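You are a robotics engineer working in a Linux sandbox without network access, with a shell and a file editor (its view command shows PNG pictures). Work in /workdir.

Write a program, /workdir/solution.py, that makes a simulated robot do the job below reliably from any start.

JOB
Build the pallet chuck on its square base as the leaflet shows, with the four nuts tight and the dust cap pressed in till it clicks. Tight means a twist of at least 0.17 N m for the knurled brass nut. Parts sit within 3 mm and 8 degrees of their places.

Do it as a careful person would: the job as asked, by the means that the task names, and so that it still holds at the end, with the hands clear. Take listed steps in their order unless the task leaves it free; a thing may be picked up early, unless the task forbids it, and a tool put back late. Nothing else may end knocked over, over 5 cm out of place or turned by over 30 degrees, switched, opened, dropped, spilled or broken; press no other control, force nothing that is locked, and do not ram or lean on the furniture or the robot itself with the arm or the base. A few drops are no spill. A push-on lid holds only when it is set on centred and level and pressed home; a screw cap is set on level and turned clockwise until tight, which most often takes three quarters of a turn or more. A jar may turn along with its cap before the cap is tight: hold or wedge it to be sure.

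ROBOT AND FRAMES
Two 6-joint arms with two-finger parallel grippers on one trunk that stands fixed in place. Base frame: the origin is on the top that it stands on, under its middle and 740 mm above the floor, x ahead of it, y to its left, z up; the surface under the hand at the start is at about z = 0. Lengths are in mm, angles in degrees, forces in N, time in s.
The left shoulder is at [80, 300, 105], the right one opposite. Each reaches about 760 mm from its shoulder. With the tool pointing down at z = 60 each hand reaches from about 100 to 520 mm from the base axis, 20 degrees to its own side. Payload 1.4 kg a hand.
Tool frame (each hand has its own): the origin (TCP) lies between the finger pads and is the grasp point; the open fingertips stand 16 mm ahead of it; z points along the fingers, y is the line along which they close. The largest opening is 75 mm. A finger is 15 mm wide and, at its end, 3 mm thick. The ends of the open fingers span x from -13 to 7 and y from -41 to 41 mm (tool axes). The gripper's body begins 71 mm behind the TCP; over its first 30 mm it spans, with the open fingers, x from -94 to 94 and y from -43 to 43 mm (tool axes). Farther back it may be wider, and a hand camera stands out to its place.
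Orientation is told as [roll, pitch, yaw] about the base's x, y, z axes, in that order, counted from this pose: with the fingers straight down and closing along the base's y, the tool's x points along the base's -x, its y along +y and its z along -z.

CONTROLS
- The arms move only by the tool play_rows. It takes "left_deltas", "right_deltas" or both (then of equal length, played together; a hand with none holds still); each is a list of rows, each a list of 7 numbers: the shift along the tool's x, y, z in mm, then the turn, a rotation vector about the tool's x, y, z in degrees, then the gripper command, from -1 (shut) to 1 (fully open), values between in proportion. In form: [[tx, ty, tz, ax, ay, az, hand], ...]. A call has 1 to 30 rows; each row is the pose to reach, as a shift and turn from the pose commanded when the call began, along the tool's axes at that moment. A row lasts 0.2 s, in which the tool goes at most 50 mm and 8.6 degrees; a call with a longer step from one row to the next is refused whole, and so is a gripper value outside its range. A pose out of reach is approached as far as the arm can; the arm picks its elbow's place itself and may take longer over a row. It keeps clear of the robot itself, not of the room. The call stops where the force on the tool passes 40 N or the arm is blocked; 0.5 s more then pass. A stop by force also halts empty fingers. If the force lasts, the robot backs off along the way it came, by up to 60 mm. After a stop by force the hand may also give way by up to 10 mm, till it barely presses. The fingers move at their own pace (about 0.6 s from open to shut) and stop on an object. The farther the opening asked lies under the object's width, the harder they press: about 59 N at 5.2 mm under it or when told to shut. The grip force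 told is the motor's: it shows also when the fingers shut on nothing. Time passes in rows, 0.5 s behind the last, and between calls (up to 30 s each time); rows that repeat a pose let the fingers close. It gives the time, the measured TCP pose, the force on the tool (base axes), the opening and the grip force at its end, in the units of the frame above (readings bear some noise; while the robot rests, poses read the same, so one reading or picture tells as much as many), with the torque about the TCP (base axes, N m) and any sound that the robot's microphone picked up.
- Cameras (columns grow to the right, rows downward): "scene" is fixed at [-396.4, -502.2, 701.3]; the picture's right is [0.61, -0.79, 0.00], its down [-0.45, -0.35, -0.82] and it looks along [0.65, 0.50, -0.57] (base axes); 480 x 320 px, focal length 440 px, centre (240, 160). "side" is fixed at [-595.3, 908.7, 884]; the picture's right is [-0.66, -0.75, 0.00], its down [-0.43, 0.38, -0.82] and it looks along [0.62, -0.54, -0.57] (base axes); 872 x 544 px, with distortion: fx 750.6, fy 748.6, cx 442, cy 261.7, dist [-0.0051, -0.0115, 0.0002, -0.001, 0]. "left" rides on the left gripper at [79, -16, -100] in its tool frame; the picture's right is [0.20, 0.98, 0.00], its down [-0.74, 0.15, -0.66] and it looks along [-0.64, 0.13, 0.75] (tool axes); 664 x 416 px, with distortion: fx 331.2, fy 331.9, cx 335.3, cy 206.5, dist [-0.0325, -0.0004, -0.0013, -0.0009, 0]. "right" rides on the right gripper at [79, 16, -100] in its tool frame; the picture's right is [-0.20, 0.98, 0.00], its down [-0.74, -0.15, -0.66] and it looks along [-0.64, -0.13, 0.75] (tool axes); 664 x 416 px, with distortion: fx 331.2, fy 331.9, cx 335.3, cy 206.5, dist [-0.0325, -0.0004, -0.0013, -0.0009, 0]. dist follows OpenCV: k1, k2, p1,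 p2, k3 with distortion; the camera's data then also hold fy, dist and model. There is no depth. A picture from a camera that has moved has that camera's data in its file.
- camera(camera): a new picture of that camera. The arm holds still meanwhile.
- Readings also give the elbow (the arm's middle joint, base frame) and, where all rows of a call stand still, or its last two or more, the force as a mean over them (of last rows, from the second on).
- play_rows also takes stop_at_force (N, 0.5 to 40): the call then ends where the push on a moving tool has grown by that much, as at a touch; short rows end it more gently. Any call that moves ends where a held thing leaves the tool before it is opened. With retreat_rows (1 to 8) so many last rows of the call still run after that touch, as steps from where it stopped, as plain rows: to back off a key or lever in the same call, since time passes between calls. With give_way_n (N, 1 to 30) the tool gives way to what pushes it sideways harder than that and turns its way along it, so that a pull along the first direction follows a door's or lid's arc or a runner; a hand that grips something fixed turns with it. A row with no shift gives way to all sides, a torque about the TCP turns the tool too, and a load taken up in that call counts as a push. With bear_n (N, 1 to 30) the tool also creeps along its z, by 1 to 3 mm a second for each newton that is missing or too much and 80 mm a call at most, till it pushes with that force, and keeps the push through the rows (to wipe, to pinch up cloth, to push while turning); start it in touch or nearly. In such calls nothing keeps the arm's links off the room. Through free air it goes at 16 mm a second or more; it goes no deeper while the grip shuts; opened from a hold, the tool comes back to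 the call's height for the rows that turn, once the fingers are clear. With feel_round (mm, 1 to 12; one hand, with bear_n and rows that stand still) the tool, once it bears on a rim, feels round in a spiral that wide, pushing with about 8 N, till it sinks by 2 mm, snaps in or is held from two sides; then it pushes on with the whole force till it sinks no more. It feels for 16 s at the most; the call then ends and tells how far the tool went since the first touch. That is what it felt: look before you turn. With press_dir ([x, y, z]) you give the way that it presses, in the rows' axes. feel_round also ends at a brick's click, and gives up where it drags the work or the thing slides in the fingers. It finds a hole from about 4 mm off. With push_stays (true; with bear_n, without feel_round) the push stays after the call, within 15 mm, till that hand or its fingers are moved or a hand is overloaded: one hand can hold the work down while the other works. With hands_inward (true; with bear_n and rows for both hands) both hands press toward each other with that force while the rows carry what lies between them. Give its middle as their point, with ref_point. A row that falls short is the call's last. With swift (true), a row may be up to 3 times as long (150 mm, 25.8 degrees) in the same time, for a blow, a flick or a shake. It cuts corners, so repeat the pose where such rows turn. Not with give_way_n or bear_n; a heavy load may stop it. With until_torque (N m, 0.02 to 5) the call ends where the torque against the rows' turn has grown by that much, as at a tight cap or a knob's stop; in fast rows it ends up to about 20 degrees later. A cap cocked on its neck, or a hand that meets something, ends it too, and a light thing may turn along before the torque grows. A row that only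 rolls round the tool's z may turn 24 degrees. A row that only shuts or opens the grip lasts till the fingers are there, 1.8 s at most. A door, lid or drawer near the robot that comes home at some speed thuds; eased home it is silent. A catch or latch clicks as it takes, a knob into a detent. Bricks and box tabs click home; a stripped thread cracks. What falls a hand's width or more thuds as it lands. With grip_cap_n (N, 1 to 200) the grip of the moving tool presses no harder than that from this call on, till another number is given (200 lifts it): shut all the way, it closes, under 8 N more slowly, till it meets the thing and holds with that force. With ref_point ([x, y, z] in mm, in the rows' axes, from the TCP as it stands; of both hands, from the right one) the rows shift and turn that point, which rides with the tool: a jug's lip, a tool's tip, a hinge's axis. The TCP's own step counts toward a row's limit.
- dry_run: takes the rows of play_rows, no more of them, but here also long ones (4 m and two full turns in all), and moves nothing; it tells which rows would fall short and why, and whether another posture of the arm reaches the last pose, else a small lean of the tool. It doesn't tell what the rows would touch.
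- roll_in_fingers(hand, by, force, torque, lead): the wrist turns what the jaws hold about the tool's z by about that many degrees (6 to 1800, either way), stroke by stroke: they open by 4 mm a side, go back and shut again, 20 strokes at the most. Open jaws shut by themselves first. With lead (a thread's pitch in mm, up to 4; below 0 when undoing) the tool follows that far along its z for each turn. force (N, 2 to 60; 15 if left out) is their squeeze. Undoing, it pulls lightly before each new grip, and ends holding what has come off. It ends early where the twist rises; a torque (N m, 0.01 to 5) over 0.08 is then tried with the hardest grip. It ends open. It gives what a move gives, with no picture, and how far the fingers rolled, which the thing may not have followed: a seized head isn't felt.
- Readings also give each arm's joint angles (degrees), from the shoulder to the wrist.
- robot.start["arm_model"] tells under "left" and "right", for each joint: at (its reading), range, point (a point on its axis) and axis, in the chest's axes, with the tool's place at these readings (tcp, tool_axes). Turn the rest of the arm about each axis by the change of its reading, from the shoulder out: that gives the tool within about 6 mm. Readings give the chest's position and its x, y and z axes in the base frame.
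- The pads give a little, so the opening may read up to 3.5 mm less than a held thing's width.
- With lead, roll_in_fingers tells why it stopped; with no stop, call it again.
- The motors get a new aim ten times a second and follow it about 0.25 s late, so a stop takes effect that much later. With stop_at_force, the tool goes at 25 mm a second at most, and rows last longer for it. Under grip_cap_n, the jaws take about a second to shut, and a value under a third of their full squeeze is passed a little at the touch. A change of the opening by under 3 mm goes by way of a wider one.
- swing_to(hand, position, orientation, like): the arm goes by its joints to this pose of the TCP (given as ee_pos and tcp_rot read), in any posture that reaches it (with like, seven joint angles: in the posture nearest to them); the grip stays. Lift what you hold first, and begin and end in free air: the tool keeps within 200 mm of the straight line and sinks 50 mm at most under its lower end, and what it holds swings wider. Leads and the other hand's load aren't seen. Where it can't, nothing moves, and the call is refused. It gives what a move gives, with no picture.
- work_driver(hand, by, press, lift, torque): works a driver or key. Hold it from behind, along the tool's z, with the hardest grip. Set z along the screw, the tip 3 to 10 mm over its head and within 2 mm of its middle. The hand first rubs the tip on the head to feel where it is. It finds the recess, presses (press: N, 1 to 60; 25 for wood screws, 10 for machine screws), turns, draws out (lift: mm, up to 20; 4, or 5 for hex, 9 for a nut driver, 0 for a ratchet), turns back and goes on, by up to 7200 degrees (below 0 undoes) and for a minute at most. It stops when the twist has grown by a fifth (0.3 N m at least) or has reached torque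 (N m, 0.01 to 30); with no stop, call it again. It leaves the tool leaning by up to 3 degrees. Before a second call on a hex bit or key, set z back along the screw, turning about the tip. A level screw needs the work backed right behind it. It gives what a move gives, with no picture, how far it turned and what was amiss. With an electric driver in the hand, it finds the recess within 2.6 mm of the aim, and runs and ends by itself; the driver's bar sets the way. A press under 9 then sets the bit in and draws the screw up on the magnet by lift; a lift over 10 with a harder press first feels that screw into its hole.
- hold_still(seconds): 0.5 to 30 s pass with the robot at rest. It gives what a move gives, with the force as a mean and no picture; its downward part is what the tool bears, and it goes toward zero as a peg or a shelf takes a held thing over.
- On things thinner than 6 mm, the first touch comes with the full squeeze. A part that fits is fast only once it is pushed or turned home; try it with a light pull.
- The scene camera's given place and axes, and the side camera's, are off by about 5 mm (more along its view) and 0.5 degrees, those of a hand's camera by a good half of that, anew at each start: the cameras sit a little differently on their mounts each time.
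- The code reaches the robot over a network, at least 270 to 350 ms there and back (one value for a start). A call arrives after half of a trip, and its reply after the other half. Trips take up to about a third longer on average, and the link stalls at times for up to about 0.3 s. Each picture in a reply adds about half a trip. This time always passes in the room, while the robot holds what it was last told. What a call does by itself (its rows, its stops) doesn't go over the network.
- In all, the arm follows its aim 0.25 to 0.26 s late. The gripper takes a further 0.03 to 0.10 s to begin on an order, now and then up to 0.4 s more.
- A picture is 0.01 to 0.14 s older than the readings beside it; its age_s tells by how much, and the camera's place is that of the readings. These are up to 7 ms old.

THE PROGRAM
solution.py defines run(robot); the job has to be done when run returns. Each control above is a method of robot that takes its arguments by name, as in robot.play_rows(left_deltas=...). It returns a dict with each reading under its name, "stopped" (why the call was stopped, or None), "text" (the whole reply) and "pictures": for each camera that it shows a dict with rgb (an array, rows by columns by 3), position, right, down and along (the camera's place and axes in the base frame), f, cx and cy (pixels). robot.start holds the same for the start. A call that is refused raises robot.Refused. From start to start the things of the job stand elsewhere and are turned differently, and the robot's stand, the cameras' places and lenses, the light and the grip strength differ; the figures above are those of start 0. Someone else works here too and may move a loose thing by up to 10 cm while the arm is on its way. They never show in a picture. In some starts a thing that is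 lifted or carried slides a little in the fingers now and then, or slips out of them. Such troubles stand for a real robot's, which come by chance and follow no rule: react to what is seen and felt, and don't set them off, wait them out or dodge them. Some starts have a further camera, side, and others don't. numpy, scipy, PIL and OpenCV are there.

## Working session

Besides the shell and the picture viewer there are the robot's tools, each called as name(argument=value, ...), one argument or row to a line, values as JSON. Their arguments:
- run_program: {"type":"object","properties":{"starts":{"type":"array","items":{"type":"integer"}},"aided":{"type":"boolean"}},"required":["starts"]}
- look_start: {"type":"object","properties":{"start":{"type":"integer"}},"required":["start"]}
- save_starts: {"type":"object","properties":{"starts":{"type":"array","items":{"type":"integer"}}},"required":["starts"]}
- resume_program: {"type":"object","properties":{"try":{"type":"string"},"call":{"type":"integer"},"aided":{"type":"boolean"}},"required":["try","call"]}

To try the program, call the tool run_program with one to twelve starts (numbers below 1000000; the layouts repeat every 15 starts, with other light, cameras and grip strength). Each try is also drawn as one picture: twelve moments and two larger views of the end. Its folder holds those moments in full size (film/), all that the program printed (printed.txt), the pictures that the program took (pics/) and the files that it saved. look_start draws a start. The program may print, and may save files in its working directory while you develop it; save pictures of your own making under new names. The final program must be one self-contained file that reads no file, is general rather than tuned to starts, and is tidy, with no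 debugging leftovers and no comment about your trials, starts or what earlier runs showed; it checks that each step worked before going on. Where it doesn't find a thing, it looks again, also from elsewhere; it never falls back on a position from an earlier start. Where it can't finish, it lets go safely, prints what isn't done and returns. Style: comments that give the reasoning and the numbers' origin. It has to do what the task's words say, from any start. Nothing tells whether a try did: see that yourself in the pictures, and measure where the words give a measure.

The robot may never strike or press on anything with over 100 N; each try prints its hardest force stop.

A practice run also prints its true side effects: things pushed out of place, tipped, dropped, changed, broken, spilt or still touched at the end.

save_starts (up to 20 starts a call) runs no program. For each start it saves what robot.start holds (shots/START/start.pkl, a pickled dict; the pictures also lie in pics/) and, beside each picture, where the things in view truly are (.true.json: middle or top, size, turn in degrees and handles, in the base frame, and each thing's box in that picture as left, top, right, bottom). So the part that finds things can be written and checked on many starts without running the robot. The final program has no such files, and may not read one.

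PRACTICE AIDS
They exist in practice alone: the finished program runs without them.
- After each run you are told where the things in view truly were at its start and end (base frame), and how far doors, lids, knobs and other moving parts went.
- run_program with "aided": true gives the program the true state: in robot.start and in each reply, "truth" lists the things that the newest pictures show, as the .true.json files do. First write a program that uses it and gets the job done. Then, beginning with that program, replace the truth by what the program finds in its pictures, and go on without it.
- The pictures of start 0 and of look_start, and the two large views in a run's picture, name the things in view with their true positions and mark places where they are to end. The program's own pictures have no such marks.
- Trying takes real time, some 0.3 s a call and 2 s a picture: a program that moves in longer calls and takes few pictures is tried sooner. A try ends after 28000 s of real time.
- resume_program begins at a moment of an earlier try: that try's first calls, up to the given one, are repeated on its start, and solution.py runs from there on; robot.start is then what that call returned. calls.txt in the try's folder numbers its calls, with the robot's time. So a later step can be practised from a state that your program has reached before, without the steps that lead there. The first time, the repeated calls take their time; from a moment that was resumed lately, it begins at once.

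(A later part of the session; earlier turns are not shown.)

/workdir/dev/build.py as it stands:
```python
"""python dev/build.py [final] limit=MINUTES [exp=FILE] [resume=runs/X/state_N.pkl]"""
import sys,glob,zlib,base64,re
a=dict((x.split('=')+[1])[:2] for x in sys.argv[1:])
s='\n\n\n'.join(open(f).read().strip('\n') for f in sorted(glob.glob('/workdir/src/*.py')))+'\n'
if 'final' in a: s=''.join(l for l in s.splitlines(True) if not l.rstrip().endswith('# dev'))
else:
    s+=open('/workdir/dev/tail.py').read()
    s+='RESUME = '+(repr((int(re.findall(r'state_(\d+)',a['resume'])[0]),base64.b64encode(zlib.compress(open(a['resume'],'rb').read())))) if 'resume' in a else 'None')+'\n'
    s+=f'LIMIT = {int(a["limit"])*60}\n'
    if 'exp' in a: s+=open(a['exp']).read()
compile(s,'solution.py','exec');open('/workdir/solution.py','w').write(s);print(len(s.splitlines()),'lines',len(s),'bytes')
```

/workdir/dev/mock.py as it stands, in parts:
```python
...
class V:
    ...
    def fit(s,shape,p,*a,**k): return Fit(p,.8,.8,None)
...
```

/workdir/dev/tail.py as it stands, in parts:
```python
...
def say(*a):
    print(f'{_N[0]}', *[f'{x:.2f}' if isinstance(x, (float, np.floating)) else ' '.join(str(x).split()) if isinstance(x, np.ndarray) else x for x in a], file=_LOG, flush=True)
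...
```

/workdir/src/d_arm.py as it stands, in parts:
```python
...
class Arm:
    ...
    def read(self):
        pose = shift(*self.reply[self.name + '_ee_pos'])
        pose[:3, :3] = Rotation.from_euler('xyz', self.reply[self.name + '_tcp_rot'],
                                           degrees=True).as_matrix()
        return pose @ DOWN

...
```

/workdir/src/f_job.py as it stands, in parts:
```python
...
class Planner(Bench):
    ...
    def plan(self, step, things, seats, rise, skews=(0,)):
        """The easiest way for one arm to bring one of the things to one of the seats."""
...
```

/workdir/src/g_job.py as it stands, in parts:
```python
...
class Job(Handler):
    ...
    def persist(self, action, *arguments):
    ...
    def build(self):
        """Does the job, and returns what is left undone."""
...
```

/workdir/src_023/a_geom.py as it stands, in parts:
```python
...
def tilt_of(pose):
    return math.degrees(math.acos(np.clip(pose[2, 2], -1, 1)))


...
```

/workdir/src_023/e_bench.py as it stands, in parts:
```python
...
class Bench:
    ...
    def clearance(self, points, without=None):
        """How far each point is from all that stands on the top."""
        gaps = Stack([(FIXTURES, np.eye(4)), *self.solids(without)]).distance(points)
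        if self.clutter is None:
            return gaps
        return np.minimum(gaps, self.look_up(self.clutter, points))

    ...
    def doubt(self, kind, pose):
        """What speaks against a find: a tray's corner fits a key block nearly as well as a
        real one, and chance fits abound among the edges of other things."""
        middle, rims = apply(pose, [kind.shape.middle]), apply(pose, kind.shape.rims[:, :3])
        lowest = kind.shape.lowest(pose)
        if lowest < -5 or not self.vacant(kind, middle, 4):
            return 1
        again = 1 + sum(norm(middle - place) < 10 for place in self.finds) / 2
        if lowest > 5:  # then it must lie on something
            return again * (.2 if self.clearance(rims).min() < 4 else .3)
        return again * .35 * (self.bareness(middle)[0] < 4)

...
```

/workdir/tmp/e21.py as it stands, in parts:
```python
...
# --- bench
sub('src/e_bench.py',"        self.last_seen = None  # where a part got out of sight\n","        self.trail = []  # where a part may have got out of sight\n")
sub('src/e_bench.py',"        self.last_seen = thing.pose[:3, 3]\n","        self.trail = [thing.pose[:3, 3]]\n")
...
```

```bash
cd /workdir && cat src/g_job.py
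```

```text
# -------------------------------------------------------------------------------- handling

class Handler(Planner):
    """Picks parts and puts them down, watching them and the base all the while."""

    def __init__(self, robot):
        super().__init__(robot)
        self.stance = np.eye(4)  # how the held part can be put on the top

    @staticmethod
    def toppled(view, kind, fit, others):
        """Whether a small part that fits poorly as it stood has since been knocked over."""
        if fit.score > .5 or 90 not in tilts(kind):
            return False
        poses = [shift(*fit.pose[:3, 3] - kind.shape.lowest(lie) * UP) @ lie for lie in lies(kind)]
        standing, lying = (
            view.search(kind.shape, [pose for pose in poses if (tilt_of(pose) > 45) == fallen],
                        square(20, 1), (2, 2, 1, 1, 1, 4), others, tries=3).score
            for fallen in (False, True))
        return lying > max(standing, fit.score) + .12

    def pick(self, step, plan):
        arm, thing, kind = plan.arm, plan.thing, step.kind
        others = self.solids(thing)
        tips = apply(thing.pose @ plan.take, FINGER[1:3] + [0, 0, 3.5])
        way = UP if thing.fallen else thing.pose[:3, 2]
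        above = max(apply(thing.pose, kind.shape.rims[:, :3]) @ way) - min(tips @ way) + 4
        arm.asked, arm.force = min(75, plan.width + 14), 200
        self.travel(arm, arm.eased(shift(*way * (above + 12)) @ thing.pose @ plan.take))
        for rise, shifts, least, tolerance in ((above, square(13, .6), .3, 2),
                                               (0, square(2, .5), .25, .7)):
            view, level = arm.look().tinted(kind), shift(*thing.pose[:2, 3], thing.rests)
            lie = shift(*-thing.pose[:3, 3]) @ thing.pose
            spin, yaws = (5, (0, -14, 14)) if kind.period or abs(lie[2, 2]) < .7 else (.01, [0])
            fit = view.search(Stack([(kind.shape, lie)]), [level @ turn(z=yaw) for yaw in yaws],
                              shifts, (3, 3, .7, .3, .3, spin), others, tries=3)
            trace('pick', view, [(kind.shape, fit.pose @ lie)], fit, between(thing.pose, fit.pose @ lie))  # dev
            if fit.score < least or not thing.fallen and self.toppled(view, kind, fit, others):
                self.forget(thing)
                raise Trouble(f'the {kind.name} is not where it was')
            thing.pose = upright(fit.pose, fit.pose[2, 3]) @ lie
            if arm.settle(shift(*way * rise) @ thing.pose @ plan.take, tolerance, rise > 0) > 5:
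                raise Trouble(f'the hand does not get to the {kind.name}')
        arm.grip(0, step.force)
        say('grip', between(thing.pose @ plan.take, arm.tool), state(arm))  # dev
        self.forget(thing)
        # The pads give by up to 3.5 mm, and a key block held askew is up to 7 mm wider.
        if not -4 < arm.opening - plan.width < (9 if kind is KEY else 3):
            raise Trouble(f'the fingers missed the {kind.name}')
        arm.held = Thing(kind, inv(plan.take))
        arm.held.pose[::2, 3] = (inv(arm.tool) @ thing.pose)[::2, 3]  # the pads centre it in y
        self.stance = shift(*-plan.seat[:2, 3]) @ plan.seat if thing.fallen else np.eye(4)
        arm.lift(30)
        arm.hang_free()
        self.see_held(arm, arm.look(), fresh=True)

    def see_held(self, arm, view, fresh=False):
        """Finds how the part lies in the fingers. As they shut it may roll along the pads;
        later it may slide down between them, and turn about their line."""
        kind, part = arm.held.kind, arm.tool @ arm.held.pose
        if arm.opening < 5:
            raise Trouble(f'the {kind.name} has slipped out of the fingers')
        if tilt_of(self.stance) > 1:
            return  # a fallen part is only put down again, by feel
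        pivot = arm.tool @ shift(z=10)
        pivot = pivot @ turn(y=bearing((part[:3, 2] @ pivot[:3, :3])[[2, 0]])) @ DOWN
        shape = Stack([(kind.shape, inv(pivot) @ part)])
        others = [(Hull(finger), arm.tool) for finger in
                  fingers(np.vstack([FINGER, FINGER_ROOT]), arm.opening + 2.5 * (kind is SPRING))]
        others.append((self.built(), self.base.pose))
        seen = view.unblocked().tinted(kind)
        lean = .3 if kind.shape.radius < 15 else 1.5
        # Too little shows of a spring to move it far on.
        roll, angles = (1.2, [0]) if kind is SPRING else (5, [0, -4, 4, -8, 8])
        xs, zs = (np.arange(-roll, roll + .1, .4), [0]) if fresh else (
            [-1, 0, 1], np.arange(-12, 6, .5))
        still = seen.fit(shape, pivot, (.5, .15, .2, lean, 1, lean), others)
        moved = seen.search(shape, [pivot @ turn(y=angle) for angle in angles],
                            np.array([x * pivot[:3, 0] + z * UP for x in xs for z in zs]),
                            (1, .15, .3 if fresh else 2, lean, 2, lean), others, tries=3)
        fit = moved if moved.score > still.score + (0 if fresh else .07) else still
        trace('held', view, [(shape, fit.pose)], fit, still.score, between(pivot, fit.pose))  # dev
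        arm.held.pose = inv(arm.tool) @ fit.pose @ shape[0][1]

    def see_base(self, arm, view):
        """Measures the base anew, as this camera sees it; tells if it is still about there."""
        others = [(arm.held.kind.shape, arm.tool @ arm.held.pose)] if arm.held else []
        built = self.built()
        for shifts, yaws in ((square(4, .5), [0]), (square(16, 1), range(-12, 13, 4))):
            fit = view.search(built, [upright(self.base.pose, 0) @ turn(z=yaw) for yaw in yaws],
                              shifts, (3, 3, 2, .3, .3, 2), others)
            trace('base', view, [(built, fit.pose)] + others, fit, between(self.base.pose, fit.pose))  # dev
            if fit.shown < .15:
                return True  # the held part hides it, so there is nothing to learn
            if fit.score > .42:
                self.base.pose = fit.pose
                return True
        return False

    def find_base(self, arm):
        """Looks for the base, with all that is on it, as far as it may have been moved."""
        built, old = self.built(), upright(self.base.pose, 0)
        for view in self.circle(arm, old[:3, 3] + 40 * UP, (0, -70, 70)):
            fit = view.search(built, [old @ turn(z=yaw) for yaw in range(-48, 49, 8)],
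                              square(120, 2.5), (5, 5, 2, .3, .3, 5), tries=4, reaches=(6, 4, 3, 2))
            trace('refind', view, [(built, fit.pose)], fit, between(self.base.pose, fit.pose))  # dev
            if fit.score > .45 and fit.shown > .3:
                self.base.pose = fit.pose
                return

    def observe(self, arm):
        view = arm.look()
        if arm.held:
            self.see_held(arm, view)
        if not self.see_base(arm, view):
            self.find_base(arm)
            raise Trouble('the base is not where it was')
        return view

    def over(self, arm, seat, z):
        """The tool's pose that has the held part over its seat, at a height on the base."""
        return self.base.pose @ shift(z=z - seat[2, 3]) @ seat @ inv(arm.held.pose)

    def height(self, arm):
        return (inv(self.base.pose) @ arm.tool @ arm.held.pose)[2, 3]

    def approach(self, step, arm, seat):
        if step.kind is COVER:  # held over the base, the cover hides all of it
            self.travel(arm, arm.eased(self.over(arm, seat, 105) @ shift(0, 110 * arm.side, 0)))
            self.observe(arm)
        self.travel(arm, arm.reach(self.over(arm, seat, self.passing(step))) + arm.hang)
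        self.observe(arm)
        if step.rim:
            arm.settle(self.over(arm, seat, self.passing(step) - 3), 2)
            arm.settle(self.over(arm, seat, 52), 1)
        arm.settle(self.over(arm, seat, step.entry + 6), 1, free=True)

    def sink(self, arm, seat, bottom):
        """Lowers the held part, rubbing where it stops too high; tells if it got down."""
        rubs = []  # the heights at which it was rubbed on the present obstacle
        for _ in range(30):
            before = self.height(arm)
            if before < bottom + .5:
                break
            arm.line(self.over(arm, seat, max(before - 4, bottom - 1.5)), 3)
            say('down', self.height(arm), offset(self, arm, seat), state(arm))  # dev
            if before - self.height(arm) < .5:
                rubs = [z for z in rubs if z < before + 3]
                if before < bottom + 2 or len(rubs) == 3:
                    break
                # Pressed by less, the part skims over its hole; by more, it does not slide.
                arm.rub(self.over(arm, seat, before - 4.5), len(rubs))
                rubs.append(before)
                say('rub', self.height(arm), offset(self, arm, seat), state(arm))  # dev
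        return self.height(arm) < bottom + 2.5

    def insert(self, step, arm, seat):
        self.approach(step, arm, seat)
        # The cap's catch holds it up halfway, till it is pressed.
        bottom = step.entry - 4.5 if step.kind is CAP else seat[2, 3]
        for aside in (0, 1.5, -1.5, 3):  # the camera is least sure along its line of sight
            self.observe(arm)
            sight = unit((inv(self.base.pose) @ arm.tool)[:2, 0])
            aim = shift(*aside * sight) @ seat
            arm.settle(self.over(arm, aim, step.entry + 2.5), .4, free=True)
            say('above', self.height(arm), offset(self, arm, seat), state(arm))  # dev
            if self.sink(arm, aim, bottom):
                return
            arm.line(self.over(arm, seat, step.entry + 6))
        raise Trouble(f'the {step.kind.name} does not go in')

    def set_down(self, arm, spot):
        """Puts the held part on the top, by feel: something may have been moved there."""
        kind, ground = arm.held.kind, spot[2, 3]
        self.travel(arm, arm.eased(self.over(arm, spot, ground + 36)))
        self.see_held(arm, arm.look())
        for _ in range(12):
            left = self.height(arm) - ground
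            arm.line(self.over(arm, spot, ground + left - np.clip(left - 4, 3.5, 12)), 4)
            say('down', self.height(arm), state(arm))  # dev
            if self.height(arm) - ground > left - .7:
                break
        pose = arm.tool @ arm.held.pose
        if self.height(arm) - ground > 12:
            row, column = ((pose[:2, 3] - self.CORNER[:2]) / self.CELL).astype(int)
            self.bare[row - 8:row + 9, column - 8:column + 9] = False
            raise Trouble(f'something stands where the {kind.name} was to go')
        arm.let_go()
        tip = min((tilt_of(pose) - tilt for tilt in tilts(kind)), key=abs)
        foot = min(apply(pose, kind.shape.rims[:, :3]), key=itemgetter(2))
        pose = about(foot, turn(*unit(np.cross(pose[:3, 2], UP)) * tip)) @ pose
        self.loose.append(Thing(kind, shift(z=-kind.shape.lowest(pose)) @ pose))
        self.trail = []

    def relay(self, step, plan):
        """Moves a part to another place on the top, and returns it as it is there."""
        self.pick(step, plan)
        self.set_down(plan.arm, plan.seat)
        return self.loose[-1]

    def set_aside(self, arm):
        """Puts a part that could not be fitted on a free place, for a new hold."""
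        kind, hold = arm.held.kind, inv(arm.held.pose)
        spots = [spot @ self.stance for spot in self.handy_spots(arm, kind, arm.tool[:3, 3])]
        if not spots:
            raise Trouble(f'there is no room to put the {kind.name} down')
        self.set_down(arm, min(spots, key=lambda spot: self.strain(
            arm, self.base.pose @ spot @ hold, 30, arm.opening + 6, None)))


# ------------------------------------------------------------------------------------- job

class Job(Handler):
    """Goes through the leaflet, checks each step, and starts it afresh after any trouble."""
    TRIES, TROUBLES = 9, 45  # for one action, and in all: past these it is a lost cause
    SEATED = 70.55  # a nut's height on the cover
    TIGHT = .28  # N m beyond the friction: the .17 asked for and the reading's scatter

    def __init__(self, robot):
        super().__init__(robot)
        self.troubles = 0
        self.friction = {arm: [] for arm in self.arms}  # twists read on nuts that turn freely

    def persist(self, action, *arguments):
        self.shunned = []
        for tries in range(self.TRIES):
            try:
                if tries:
                    self.recover()
                else: checkpoint(self)  # dev
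                return action(*arguments)
            except Trouble as trouble:
                say('TROUBLE', trouble, self.active.q)  # dev
                self.troubles += 1
                if (tries + 1 == self.TRIES or self.troubles > self.TROUBLES
                        or isinstance(trouble, Hopeless)):
                    raise
                print(f'Trying again: {trouble}.')
                self.shunned.append((self.active, self.goal))

    def recover(self):
        """Leaves the working hand empty and in free air."""
        arm = self.active
        if arm.held:
            here, taken = arm.tool[:3, 3] * [1, 1, 0], self.trail[-1]
            self.trail = list(np.linspace(here, taken, 2 + int(norm(here - taken) / 220)))
            arm.grip(0, arm.force)  # empty fingers now shut all the way
        if arm.held and arm.opening > 5:
            arm.lift(25)
            self.set_aside(arm)
        else:
            arm.let_go()

    def free_seats(self, step):
        return [seat for seat in step.seats if not any(
            thing.kind is step.kind and thing.gap(seat) < 5 for thing in self.fitted)]

    def confirm(self, kind, seat, view):
        """Counts a part as fitted if the view shows it in its seat."""
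        thing = Thing(kind, seat)
        self.fitted.append(thing)
        if self.see_base(view.shot.arm, view):
            fit = view.tinted(kind).search(
                kind.shape, [self.base.pose @ seat], np.outer(range(*leeway(kind))[2:], UP),
                (.4, .4, 1.5, 2, 2, 2), self.solids(thing))
            trace('done', view, [(kind.shape, fit.pose)], fit, between(self.base.pose @ seat, fit.pose))  # dev
            if fit.score > .42 and fit.shown > .25 and self.sits(kind, fit.pose, seat):
                self.trail = []
                return True
        self.fitted.remove(thing)
        return False

    def look_round(self, step, near):
        """Looks for a lost part round a point, and notes it as loose or fitted."""
        kind, seats = step.kind, self.free_seats(step)
        pose = self.hunt(kind, near, seats)
        if pose is None:
            return False
        say('FOUND', kind.name, pose[:3, 3], tilt_of(pose))  # dev
        self.finds.append(apply(pose, kind.shape.middle))
        seats = [seat for seat in seats if self.sits(kind, pose, seat)]
        if seats:
            self.fitted.append(Thing(kind, seats[0]))
        else:
            level = pose[2, 3] < 4 and tilt_of(pose) < 6
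            self.loose.append(Thing(kind, upright(pose, 0) if level else pose))
        return True

    def seek(self, step):
        """Looks all over for a lost part, each time from elsewhere."""
        middle = self.base.pose[:3, 3]
        for aside in ASIDES:
            spots = self.suspects(step.kind, self.sweep(*aside), middle, self.SPAN, (10, 24))
            if any(self.look_round(step, spot) for spot in (*islice(spots, 3), middle)):
                return
        raise Hopeless(f'a {step.kind.name} is nowhere to be seen')

    def standing(self, step):
        """The loose parts of a step that stand upright; if none does, one is stood up. What
        lies on the work is in the others' way, and so comes first."""
        things = [thing for thing in self.loose if thing.kind is step.kind]
        things = [thing for thing in things if self.base.gap(thing.pose) < 90] or things
        for ends in [(0, 180)] + [[0]] * 4:  # either end may be its top, till one is chosen
            if not all(thing.fallen for thing in things):
                return [thing for thing in things if not thing.fallen]
            things = [self.relay(step, self.righting(things[0], ends))]
        raise Trouble(f'there is no room to stand the {step.kind.name} up')

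    def fit_part(self, step):
        """Brings one part of a step to its seat."""
        seats = self.free_seats(step)
        while self.trail and self.missing(step.kind):
            self.look_round(step, self.trail.pop(0))
        self.trail = []
        if self.missing(step.kind) == len(seats):
            self.seek(step)
        if len(self.free_seats(step)) < len(seats):
            return
        plan, final = self.route(step, self.standing(step), seats, detour=True)
        if not final:
            plan, _ = self.route(step, [self.relay(step, plan)], seats, detour=False)
        self.pick(step, plan)
        self.insert(step, plan.arm, plan.seat)
        self.trail = [self.base.pose[:3, 3]]
        plan.arm.let_go()
        if not self.confirm(step.kind, upright(plan.seat, seats[0][2, 3]), plan.arm.look()):
            raise Trouble(f'the {step.kind.name} does not show in its place')

    def see_nut(self, arm, nut):
        """Measures how high a nut is on its stud."""
        view = self.observe(arm)
        fit = view.search(NUT.shape, [self.base.pose @ upright(nut.pose, self.SEATED)],
                          np.outer(np.arange(-1.6, 8, .4), UP), (.1, .1, 3, .3, .3, .01),
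                          self.solids(nut))
        trace('nut', view, [(NUT.shape, fit.pose)], fit, (inv(self.base.pose) @ fit.pose)[2, 3], arm.robot.time)  # dev
        height = (inv(self.base.pose) @ fit.pose)[2, 3]
        unturned = nut.pose[2, 3] > self.SEATED + 4.5
        if fit.score < .35:
            if unturned:
                self.fitted.remove(nut)
                self.trail = [self.base.pose[:3, 3]]
            raise Trouble('the nut does not show on its stud')
        if unturned and height < self.SEATED + 1.5:
            # Its ends look alike, but it takes the thread only one way up.
            self.fitted.remove(nut)
            top = upright(nut.pose, height + NUT.shape.height)
            self.loose.append(Thing(NUT, self.base.pose @ top @ DOWN))
            raise Trouble('the nut has slid down its stud, so it is upside down')
        nut.pose = upright(nut.pose, height)

    def twist(self, arm, nut, takes):
        """Turns a nut with the hardest grip for as long as it resists. Returns the angle, and
        whether it got tight. The wrist gives way by a degree for each .18 N m, so such small
        steps cannot overdo it."""
        friction = max(0, np.median(self.friction[arm] or .2))
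        arm.grip(0)
        torques = [0.]
        for angle in range(2, 12 * (len(takes) - 1), 2):
            arm.play([arm.reach(self.base.pose @ nut.pose @ turn(z=-angle) @ takes[0])])
            say('twist', angle, np.array(arm.reply[arm.name + '_moment']) * 100, (arm.q - arm.aim)[5], state(arm))  # dev
            torques.append(arm.twist - friction)
            if np.average(torques[-2:], weights=(1, 2)) > self.TIGHT:  # one may be a stray
                return angle, True
            if angle >= 8 and np.mean(torques[2:][-4:]) < .06:
                break
        if nut.pose[2, 3] > self.SEATED + 2:
            self.friction[arm] += [torque + friction for torque in torques[1:5]]
        return angle, False

    def screw(self, stud, tight):
        """Turns a stud's nut down stroke by stroke, till it is tight or else just off the
        cover. Tells whether it was tight already."""
        if self.free_seats(NUTS):
            self.fit_part(NUTS)
        nut = min(self.fitted, key=lambda thing: thing.gap(shift(*stud)))
        arm, takes = self.stroke(nut)
        say('STROKE', arm.name, len(takes), 180 - tilt_of(takes[0]))  # dev
        arm.asked, arm.force = 36, 200
        self.travel(arm, arm.reach(shift(z=20) @ self.base.pose @ nut.pose @ takes[0]))
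        self.see_nut(arm, nut)
        arm.settle(self.base.pose @ nut.pose @ takes[0], 1.2)
        lead = (len(takes) - 1) * 12 / 360  # of a stroke; the thread's pitch is 1 mm
        stuck = False
        for count in range(int(10 / lead)):
            left, angle = nut.pose[2, 3] - self.SEATED, 0
            if not tight and left < (2 if stuck else lead + .1):
                break
            # A twist high on the stud tells what the joints' own friction reads.
            if left > 2 and count == 1 or left < (2 if stuck or not count else .5):
                angle, firm = self.twist(arm, nut, takes)
                if firm and left < 2:
                    break
            # A light grip slips before the nut is tight, so these strokes can be swift.
            there, back = ([arm.reach(shift(z=-press) @ self.base.pose @ nut.pose @ take)
                            for take in takes[:-1:2] + takes[-1:]] for press in (2, 0))
            arm.asked, arm.force = 0, 20
            arm.play([arm.aim] + there[1 + angle // 24:], swift=True)
            say('stroke', np.array(arm.reply[arm.name + '_moment']) * 100, state(arm), arm.robot.time)  # dev
            arm.asked, arm.force = 36, 200
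            arm.play([arm.aim] + back[-2::-1], swift=True)
            nut.pose = shift(z=-lead) @ nut.pose
            if count % 3 == 2 or left < 2:
                self.see_nut(arm, nut)
                stuck = nut.pose[2, 3] - self.SEATED > left - lead / 3
        else:
            raise Trouble('the nut does not get tight')
        arm.let_go()
        return tight and not count and angle <= 12

    def tighten_nuts(self):
        """Crosswise, and round again till all four prove tight in a row: each nut that
        squeezes the seal eases the others. The first is left loose at first, as alone it would
        lever the cover up over the barrel's rim."""
        proved = []
        for stud in STUDS * 8:
            proved.append(self.persist(self.screw, stud, bool(proved)))
            if all(proved[-4:]):
                break

    def clicked(self):
        """Whether the cap's catch was heard to take, and not to let go again."""
        return self.sounds[-1:] in (['click'], ['snap'])

    def press_cap(self):
        """Presses the cap down by its knob, ever harder, till the catch is heard."""
        cap, options = self.fitted[-1], []
        for arm, (hold, width, cost), yaw in product(self.arms, self.holds(CAPPING),
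                                                     range(0, 360, 15)):
            take = turn(z=yaw) @ shift(z=2) @ hold
            options.append((cost + self.strain(arm, self.base.pose @ cap.pose @ take, 20,
                                               width + 14, cap), arm, take))
        _, arm, take = min(options, key=first)
        arm.asked, arm.force = CAPPING.width + 14, 200
        self.travel(arm, arm.reach(shift(z=20) @ self.base.pose @ cap.pose @ take))
        self.observe(arm)
        tool = self.base.pose @ cap.pose @ take
        arm.settle(tool, 1)
        arm.grip(0)
        # The arm presses with about 1 N for each mm; at 40 N it would stop by itself.
        for depth in range(6, 61, 3):
            if self.clicked() or arm.push > 35:
                break
            arm.play([arm.reach(shift(z=-depth) @ tool)], 3)
            say('press', depth, between(tool, arm.tool), state(arm))  # dev
        arm.let_go()
        if not self.clicked():
            raise Trouble('the dust cap does not click')

    def build(self):
        """Does the job, and returns what is left undone."""
        undone = [f'{step.kind.name} not fitted' for step in STEPS]
        try:
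            self.persist(self.survey)
            for step in STEPS:
                self.sounds.clear()
                while self.free_seats(step):
                    self.persist(self.fit_part, step)
                if step is NUTS:
                    undone[0] = 'nuts not tight'
                    self.tighten_nuts()
                if step is CAPPING and not self.clicked():
                    undone[0] = 'dust cap not pressed home'
                    self.persist(self.press_cap)
                undone.pop(0)
        except Trouble as trouble:
            print(f'Giving up: {trouble}.')
        return undone

    def stand_clear(self):
        """Puts down what a hand still holds, and takes both hands away from the work."""
        if self.active.held or self.active.asked == 0:
            self.recover()
        for arm in self.arms:
            self.park(arm)


def run(robot):
    job = Job(robot)
    undone = job.build()
    try:
        job.troubles = 0
        job.persist(job.stand_clear)
    except Trouble as trouble:
        undone.append(f'hands not clear ({trouble})')
    print('Not done: ' + ', '.join(undone) + '.' if undone else 'The chuck is built.')
```

```bash
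cd /workdir && export OMP_NUM_THREADS=1 OPENBLAS_NUM_THREADS=1 && python - <<'E'
import re
def sub(f,a,b):
    s=open(f).read(); assert s.count(a)==1,(f,a,s.count(a)); open(f,'w').write(s.replace(a,b))
sub('src/g_job.py','max(standing, fit.score) + .12','max(standing, fit.score) + .15')
sub('src/e_bench.py','''        if lowest > 5:  # then it must lie on something
            return again * (.2 if self.clearance(rims).min() < 4 else .3)
''','''        if lowest > 5:  # then it must lie on something, and has hardly had room to turn over
            return again * (.2 if self.clearance(rims).min() < 4 and tilt_of(pose) < 115 else .3)
''')
E
cat dev/x_big.py; cat dev/mock.py; nproc; free -m
```

```text
def experiment(job):
    if job.base is not None:
        arm = job.arms[1]; arm.note(arm.robot.start); arm.aim = arm.q; arm.in_step = False; arm.asked = 26; arm.force = 200
        job.loose = [t for t in job.loose if t.kind is not NUT]; seat = job.free_seats(NUTS)[0]
        say('CONFIRM', job.confirm(NUT, seat, arm.look()))
        job.tighten_nuts(); job.stand_clear(); return
    job.survey(); checkpoint(job)
    rng = np.random.default_rng(int(abs(job.base.pose[0, 3]) * 100))
    proxy = job.arms[0].robot; plain = proxy.play_rows; armed = []
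    def play_rows(**kw):
        key = [k for k in kw if 'deltas' in k][0]; rows = kw[key]
        if not armed or len(rows) < 7: return plain(**kw)
        arm = armed.pop(); k = min(len(rows) - 4, int(rng.integers(4, 8)))
        kw[key] = rows[:k] + [r[:6] + [min(1., (arm.opening + 16) / 37.5 - 1)] for r in rows[k:k + 4]]
        rep = dict(plain(**kw)); rep['stopped'] = 'TEST DROP'; say('DROPPED at row', k, 'of', len(rows), np.array(rep[arm.name + '_ee_pos'])); return rep
    proxy.play_rows = play_rows
    far = [t for t in job.loose if t.kind is KEY and t.pose[0, 3] > 580]
    if far:
        try: job.relay(STEPS[7], job.route(STEPS[7], far, STEPS[7].seats, True)[0])
        except Trouble as e: say('TROUBLE far key', e); job.recover()
    order = [STEPS[i] for i in (0, 2, 3, 4, 5, 8)]
    for i in rng.permutation(6)[:5 - 2 * bool(far)]:
        step = order[i]; kind = step.kind
        def drop():
            while job.trail and job.missing(kind): job.look_round(step, job.trail.pop(0))
            if job.missing(kind): raise Hopeless('not found')
            plan, final = job.route(step, job.standing(step), step.seats, True)
            job.pick(step, plan); armed[:] = [plan.arm]
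            try: job.approach(step, plan.arm, plan.seat) if final else job.set_down(plan.arm, plan.seat)
            except Trouble as e: say('AS PLANNED', e)
            armed.clear(); job.recover()
        def fix():
            while job.trail and job.missing(kind): job.look_round(step, job.trail.pop(0))
            if job.missing(kind): raise Hopeless('not found')
            if not job.free_seats(step): return
            things = job.standing(step)
            plan = job.plan(step, things, job.free_spots(kind, things[0].pose[:3, 3] * .5 + [120, 0, 0], things[0]), 30)
            say('PLAN2', kind.name, plan.cost)
            if plan.cost > 150: raise Hopeless('no plan')
            t = job.relay(step, plan); say('RESULT', kind.name, t.pose[:3, 3])
        job.TRIES = 3
        try: job.persist(drop); job.persist(fix)
        except Trouble as e:
            say('GAVE UP', kind.name, e); print('GAVE UP', kind.name, e)
            try: job.recover()
            except Trouble: pass
    job.stand_clear()
"""Offline run of the job's logic with perfect vision and following."""
exec(open('/workdir/dev/lib.py').read())
cv2.setNumThreads(1)
S=[int(x) for x in sys.argv[1:]] or [0,2,5,6,7,8,9,10,11,12,13,14]
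def trace(*a): pass
def offset(*a): return ''
class V:
    def __init__(s,arm): s.shot=type('S',(),dict(arm=arm))
    def tinted(s,k): return s
    def unblocked(s): return s
    def fit(s,shape,p,*a,**k): return Fit(p,.8,.8,None)
    def search(s,shape,ps,*a,**k): return Fit(ps[len(ps)//2] if len(ps)>5 else ps[0],.8,.8,None)
def one(s):
    global say
    out=[]
    def say(*a):
        if a[0]=='PLAN': out.append(f'{a[1][-4:]}:{a[5][0]}{a[2]:.0f}'+('' if a[4] else f'(RELAY {a[3]:.0f})')+(f'/{a[7]:.0f}' if a[7]>1 else '')+(f'@{a[6].round()}' if a[2]>20 else ''))
        if a[0]=='STROKE': out.append(f'S{a[1][0]}{a[2]}')
        if a[0] in('TROUBLE','SKIP'): out.append(f'!!{a[1]}')
    b=pickle.load(open(f'/workdir/tmp/bench{s}.pkl','rb'));job=Job.__new__(Job);job.__dict__=b.__dict__
    job.__dict__.update(active=job.arms[0],trail=[],shunned=[],troubles=0,friction={a:[] for a in job.arms},survey=lambda:None,sounds=[],finds=[],stance=np.eye(4),goal=None)
    h=(job.clutter==0).sum(2);cells=job.CORNER+6*np.moveaxis(np.indices((170,280,1))[...,0],0,-1)
    for a in job.arms: h*=(abs(cells-a.linkage.foot)[...,:2]>[48,112]).any(2)
    job.clutter=job.distances(6.*h,6*np.arange(50))
    for t in job.loose+[job.base]: t.kind=[k for k in KINDS if k.name==t.kind.name][0]
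    class R:
        time=0;n=0;width=0
        class Refused(Exception): pass
        def play_rows(r,grip_cap_n,swift,**k):
            (h,rows),=k.items();h=h[:-7];r.n+=1;prev=np.eye(4)
            for row in rows:
                d=between(prev,step(row[:6]));prev=step(row[:6])
                assert norm(d[:3])<=(150 if swift else 50) and norm(d[3:])<=(25.8 if swift else 8.6) and -1<=row[6]<=1,d
            r.time+=.2*len(rows)+.85;T=cmd[h]=cmd[h]@prev;w=(rows[-1][6]+1)*37.5
            nut=getattr(r,'nut',None)
            return {h+'_ee_pos':T[:3,3],h+'_tcp_rot':Rotation.from_matrix((T@DOWN)[:3,:3]).as_euler('xyz',degrees=True),h+'_gripper_width':w or r.width,'stopped':None,
                'text':'heard: snap' if job.fitted and job.fitted[-1].kind is CAP and T[2,3]<95 else '',h+'_wrist_force':[0,0,0],h+'_moment':[0,0,.5 if nut and nut.pose[2,3]<70.6 else .03]}
    r=R();cmd={}
    for a in job.arms:
        a.robot=r;a.sounds=job.sounds;a.caution=0;a.aim=a.q=a.perch(35*a.side,190,0);cmd[a.name]=a.linkage.forward(a.aim);a.look=lambda a=a:V(a)
    pick=job.pick
    def p(step,plan): r.width=plan.width-1;pick(step,plan)
    def see_nut(arm,nut): r.nut=nut;nut.pose=upright(nut.pose,max(70.55,nut.pose[2,3]))
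    job.pick=p;job.see_nut=see_nut;job.sweep=lambda *a:[];t0=time.time()
    u=job.build();job.stand_clear()
    print(s,job.base.pose[:2,3].round(),u,r.n,'calls',round(r.time),'s; cpu',round(time.time()-t0),' '.join(out),'\n',flush=True)
if __name__=='__main__':
    from multiprocessing import Pool
    Pool(2).map(one,S,1)
1
               total        used        free      shared  buff/cache   available
Mem:            3984         406        3160          13         691        3578
Swap:              0           0           0
```

```bash
cd /workdir && export OMP_NUM_THREADS=1 OPENBLAS_NUM_THREADS=1 && cp solution.py solution_023.py && time timeout 500 python dev/mock.py 13 2>&1 | tail -30
```

```text
13 [334.  12.] [] 490 calls 975 s; cpu 28 seal:l7 ring:l1 ring:l1 ring:r1 ring:r2 ring:l3 ring:l3/8 rrel:l2/8 ston:l15 cage:l6/8 over:r2/8 nut:r1 nut:l1 nut:r2/8 nut:l3/8 Sl21 Sr17 Sl19 Sr20 Sl21 Sr17 Sl19 Sr20 Sl21 lock:r3/8 lock:r7/24 lock:r7/16 lock:r13/38  cap:r2/8 

real	0m29.146s
user	0m28.058s
sys	0m0.136s
```

```bash
cd /workdir && for d in runs/023*; do echo "== $d"; grep -h -E "TROUBLE|FOUND|RIGHT|END" $d/log.txt | cut -c1-130; done
```

```text
== runs/023_start75
423 TROUBLE the cover does not go in [ 54.2 44.9 -46.2 -16.7 1.8 2.2]
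958 END real 2487 sim 1652
== runs/023_start76
411 TROUBLE the cover does not go in [ 51.6 31.1 -24.5 -28.8 -1.8 -4.6]
501 TROUBLE the cover does not go in [ 50.6 36.8 -35.2 -16.4 12.6 52. ]
1090 TROUBLE the left arm stopped: stopped in row 7 (left hand): the held thing left the tool; the commanded pose is now the measu
1103 FOUND key block [243.6 -60.9 0.1] 0.72
1188 END real 3160 sim 2117
== runs/023_start77
460 TROUBLE the nut is not where it was [ 78.4 4.9 36.3 -17. 1.6 -4.6]
467 FOUND nut [ 134.3 -156.9 0.3] 0.96
714 TROUBLE the left arm stopped: stopped in row 8 (left hand): the held thing left the tool; the commanded pose is now the measur
803 TROUBLE the right arm stopped: stopped in row 18 (right hand): the held thing left the tool; the commanded pose is now the mea
922 FOUND key block [338.3 -45.6 5.7] 90.08
922 RIGHT 2.04 right 43.00 9.37 20.27 [ 312.5 -227.7 0.5]
1011 END real 2715 sim 1804
== runs/023_start78
940 END real 2699 sim 1632
== runs/023_start79
1083 END real 2802 sim 1900
== runs/023_start80
265 TROUBLE the barrel is not where it was [ 2.3 21.8 2.4 -23.2 0.9 4.9]
272 FOUND barrel [429.9 335.3 0. ] 0.44
683 TROUBLE the left arm stopped: stopped in row 11 (left hand): the held thing left the tool; the commanded pose is now the measu
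919 END real 2579 sim 1724
== runs/023_start81
356 TROUBLE the nut is not where it was [-72.6 12.2 18.4 -30.5 1.3 -2.1]
363 FOUND nut [216.4 -5.4 1.1] 1.08
495 TROUBLE the nut does not go in [ 77.2 49. -38.5 -15.5 -36.2 98.2]
932 END real 2668 sim 1718
== runs/023_start82
415 TROUBLE the cover does not go in [ 9. 25.7 -15.2 -14.7 0. -6.4]
490 TROUBLE the cover does not go in [ 15.5 21.9 -8.9 -14.9 0.5 59.4]
1222 TROUBLE the dust cap does not go in [ 10.3 27.8 -19.9 -9.5 -0.1 4.7]
1274 END real 3257 sim 2123
== runs/023_start83
182 TROUBLE the left arm stopped: stopped in row 1 (left hand): the held thing left the tool; the commanded pose is now the measur
194 FOUND spring [259.4 21.6 -0.7] 1.46
270 TROUBLE the spring does not go in [-42.5 38.3 -23.9 -16.3 0.7 -49. ]
503 TROUBLE the left arm stopped: stopped in row 8 (left hand): the held thing left the tool; the commanded pose is now the measur
515 FOUND nut [152.4 79.4 11.1] 87.88
555 TROUBLE the left arm stopped: stopped in row 12 (left hand): the held thing left the tool; the commanded pose is now the measu
567 FOUND nut [291.6 -55.9 -0.7] 0.44
592 RIGHT 15.88 left 0.00 87.65 14.79 [174.8 200.6 11. ]
610 RIGHT 0.56 left 36.00 9.11 21.97 [305.1 317.8 1.7]
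1078 END real 2760 sim 1859
== runs/023_start87
917 END real 2659 sim 1564
== runs/023_start88
737 TROUBLE the left arm stopped: stopped in row 9 (left hand): the held thing left the tool; the commanded pose is now the measur
987 END real 2937 sim 1789
== runs/023_start89
1145 TROUBLE the key block does not go in [ 34.6 36.3 -27.5 -14. -6.4 -27.3]
1221 END real 3516 sim 2108
```

```bash
cd /workdir && cat > dev/x_drop.py <<'E'

def experiment(job):
    rng = np.random.default_rng(int(abs(job.arms[0].robot.start['left_ee_pos'][2]) * 1000 + abs(job.arms[0].robot.start['right_ee_pos'][1]) * 10))
    proxy = job.arms[0].robot; plain = proxy.play_rows; armed = []; count = [0]
    def play_rows(**kw):
        key = [k for k in kw if 'deltas' in k][0]; rows = kw[key]
        if not armed or len(rows) < 7: return plain(**kw)
        arm = armed.pop()
        if not arm.held: return plain(**kw)
        k = int(rng.integers(1, min(len(rows) - 1, 26)))
        kw[key] = rows[:k] + [r[:6] + [min(1., (arm.opening + 16) / 37.5 - 1)] for r in (rows + rows[-1:] * 4)[k:k + 4]]
        rep = dict(plain(**kw)); rep['stopped'] = 'TEST DROP'; count[0] += 1
        say('DROPPED', arm.held.kind.name, 'at row', k, 'of', len(rows), np.array(rep[arm.name + '_ee_pos'])); return rep
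    proxy.play_rows = play_rows
    pick = job.pick
    def pick2(step, plan):
        armed.clear(); pick(step, plan)
        if rng.random() < .1 and count[0] < 3: armed.append(plan.arm)
    job.pick = pick2
    undone = job.build()
    job.troubles = 0
    job.persist(job.stand_clear)
    print('UNDONE', undone)
E
python dev/build.py limit=88 exp=dev/x_drop.py; rm -rf src_024; cp -r src src_024; df -h /workdir | tail -1
```

```text
2153 lines 111110 bytes
/dev/vda        252G   12G   70G  15% /
```

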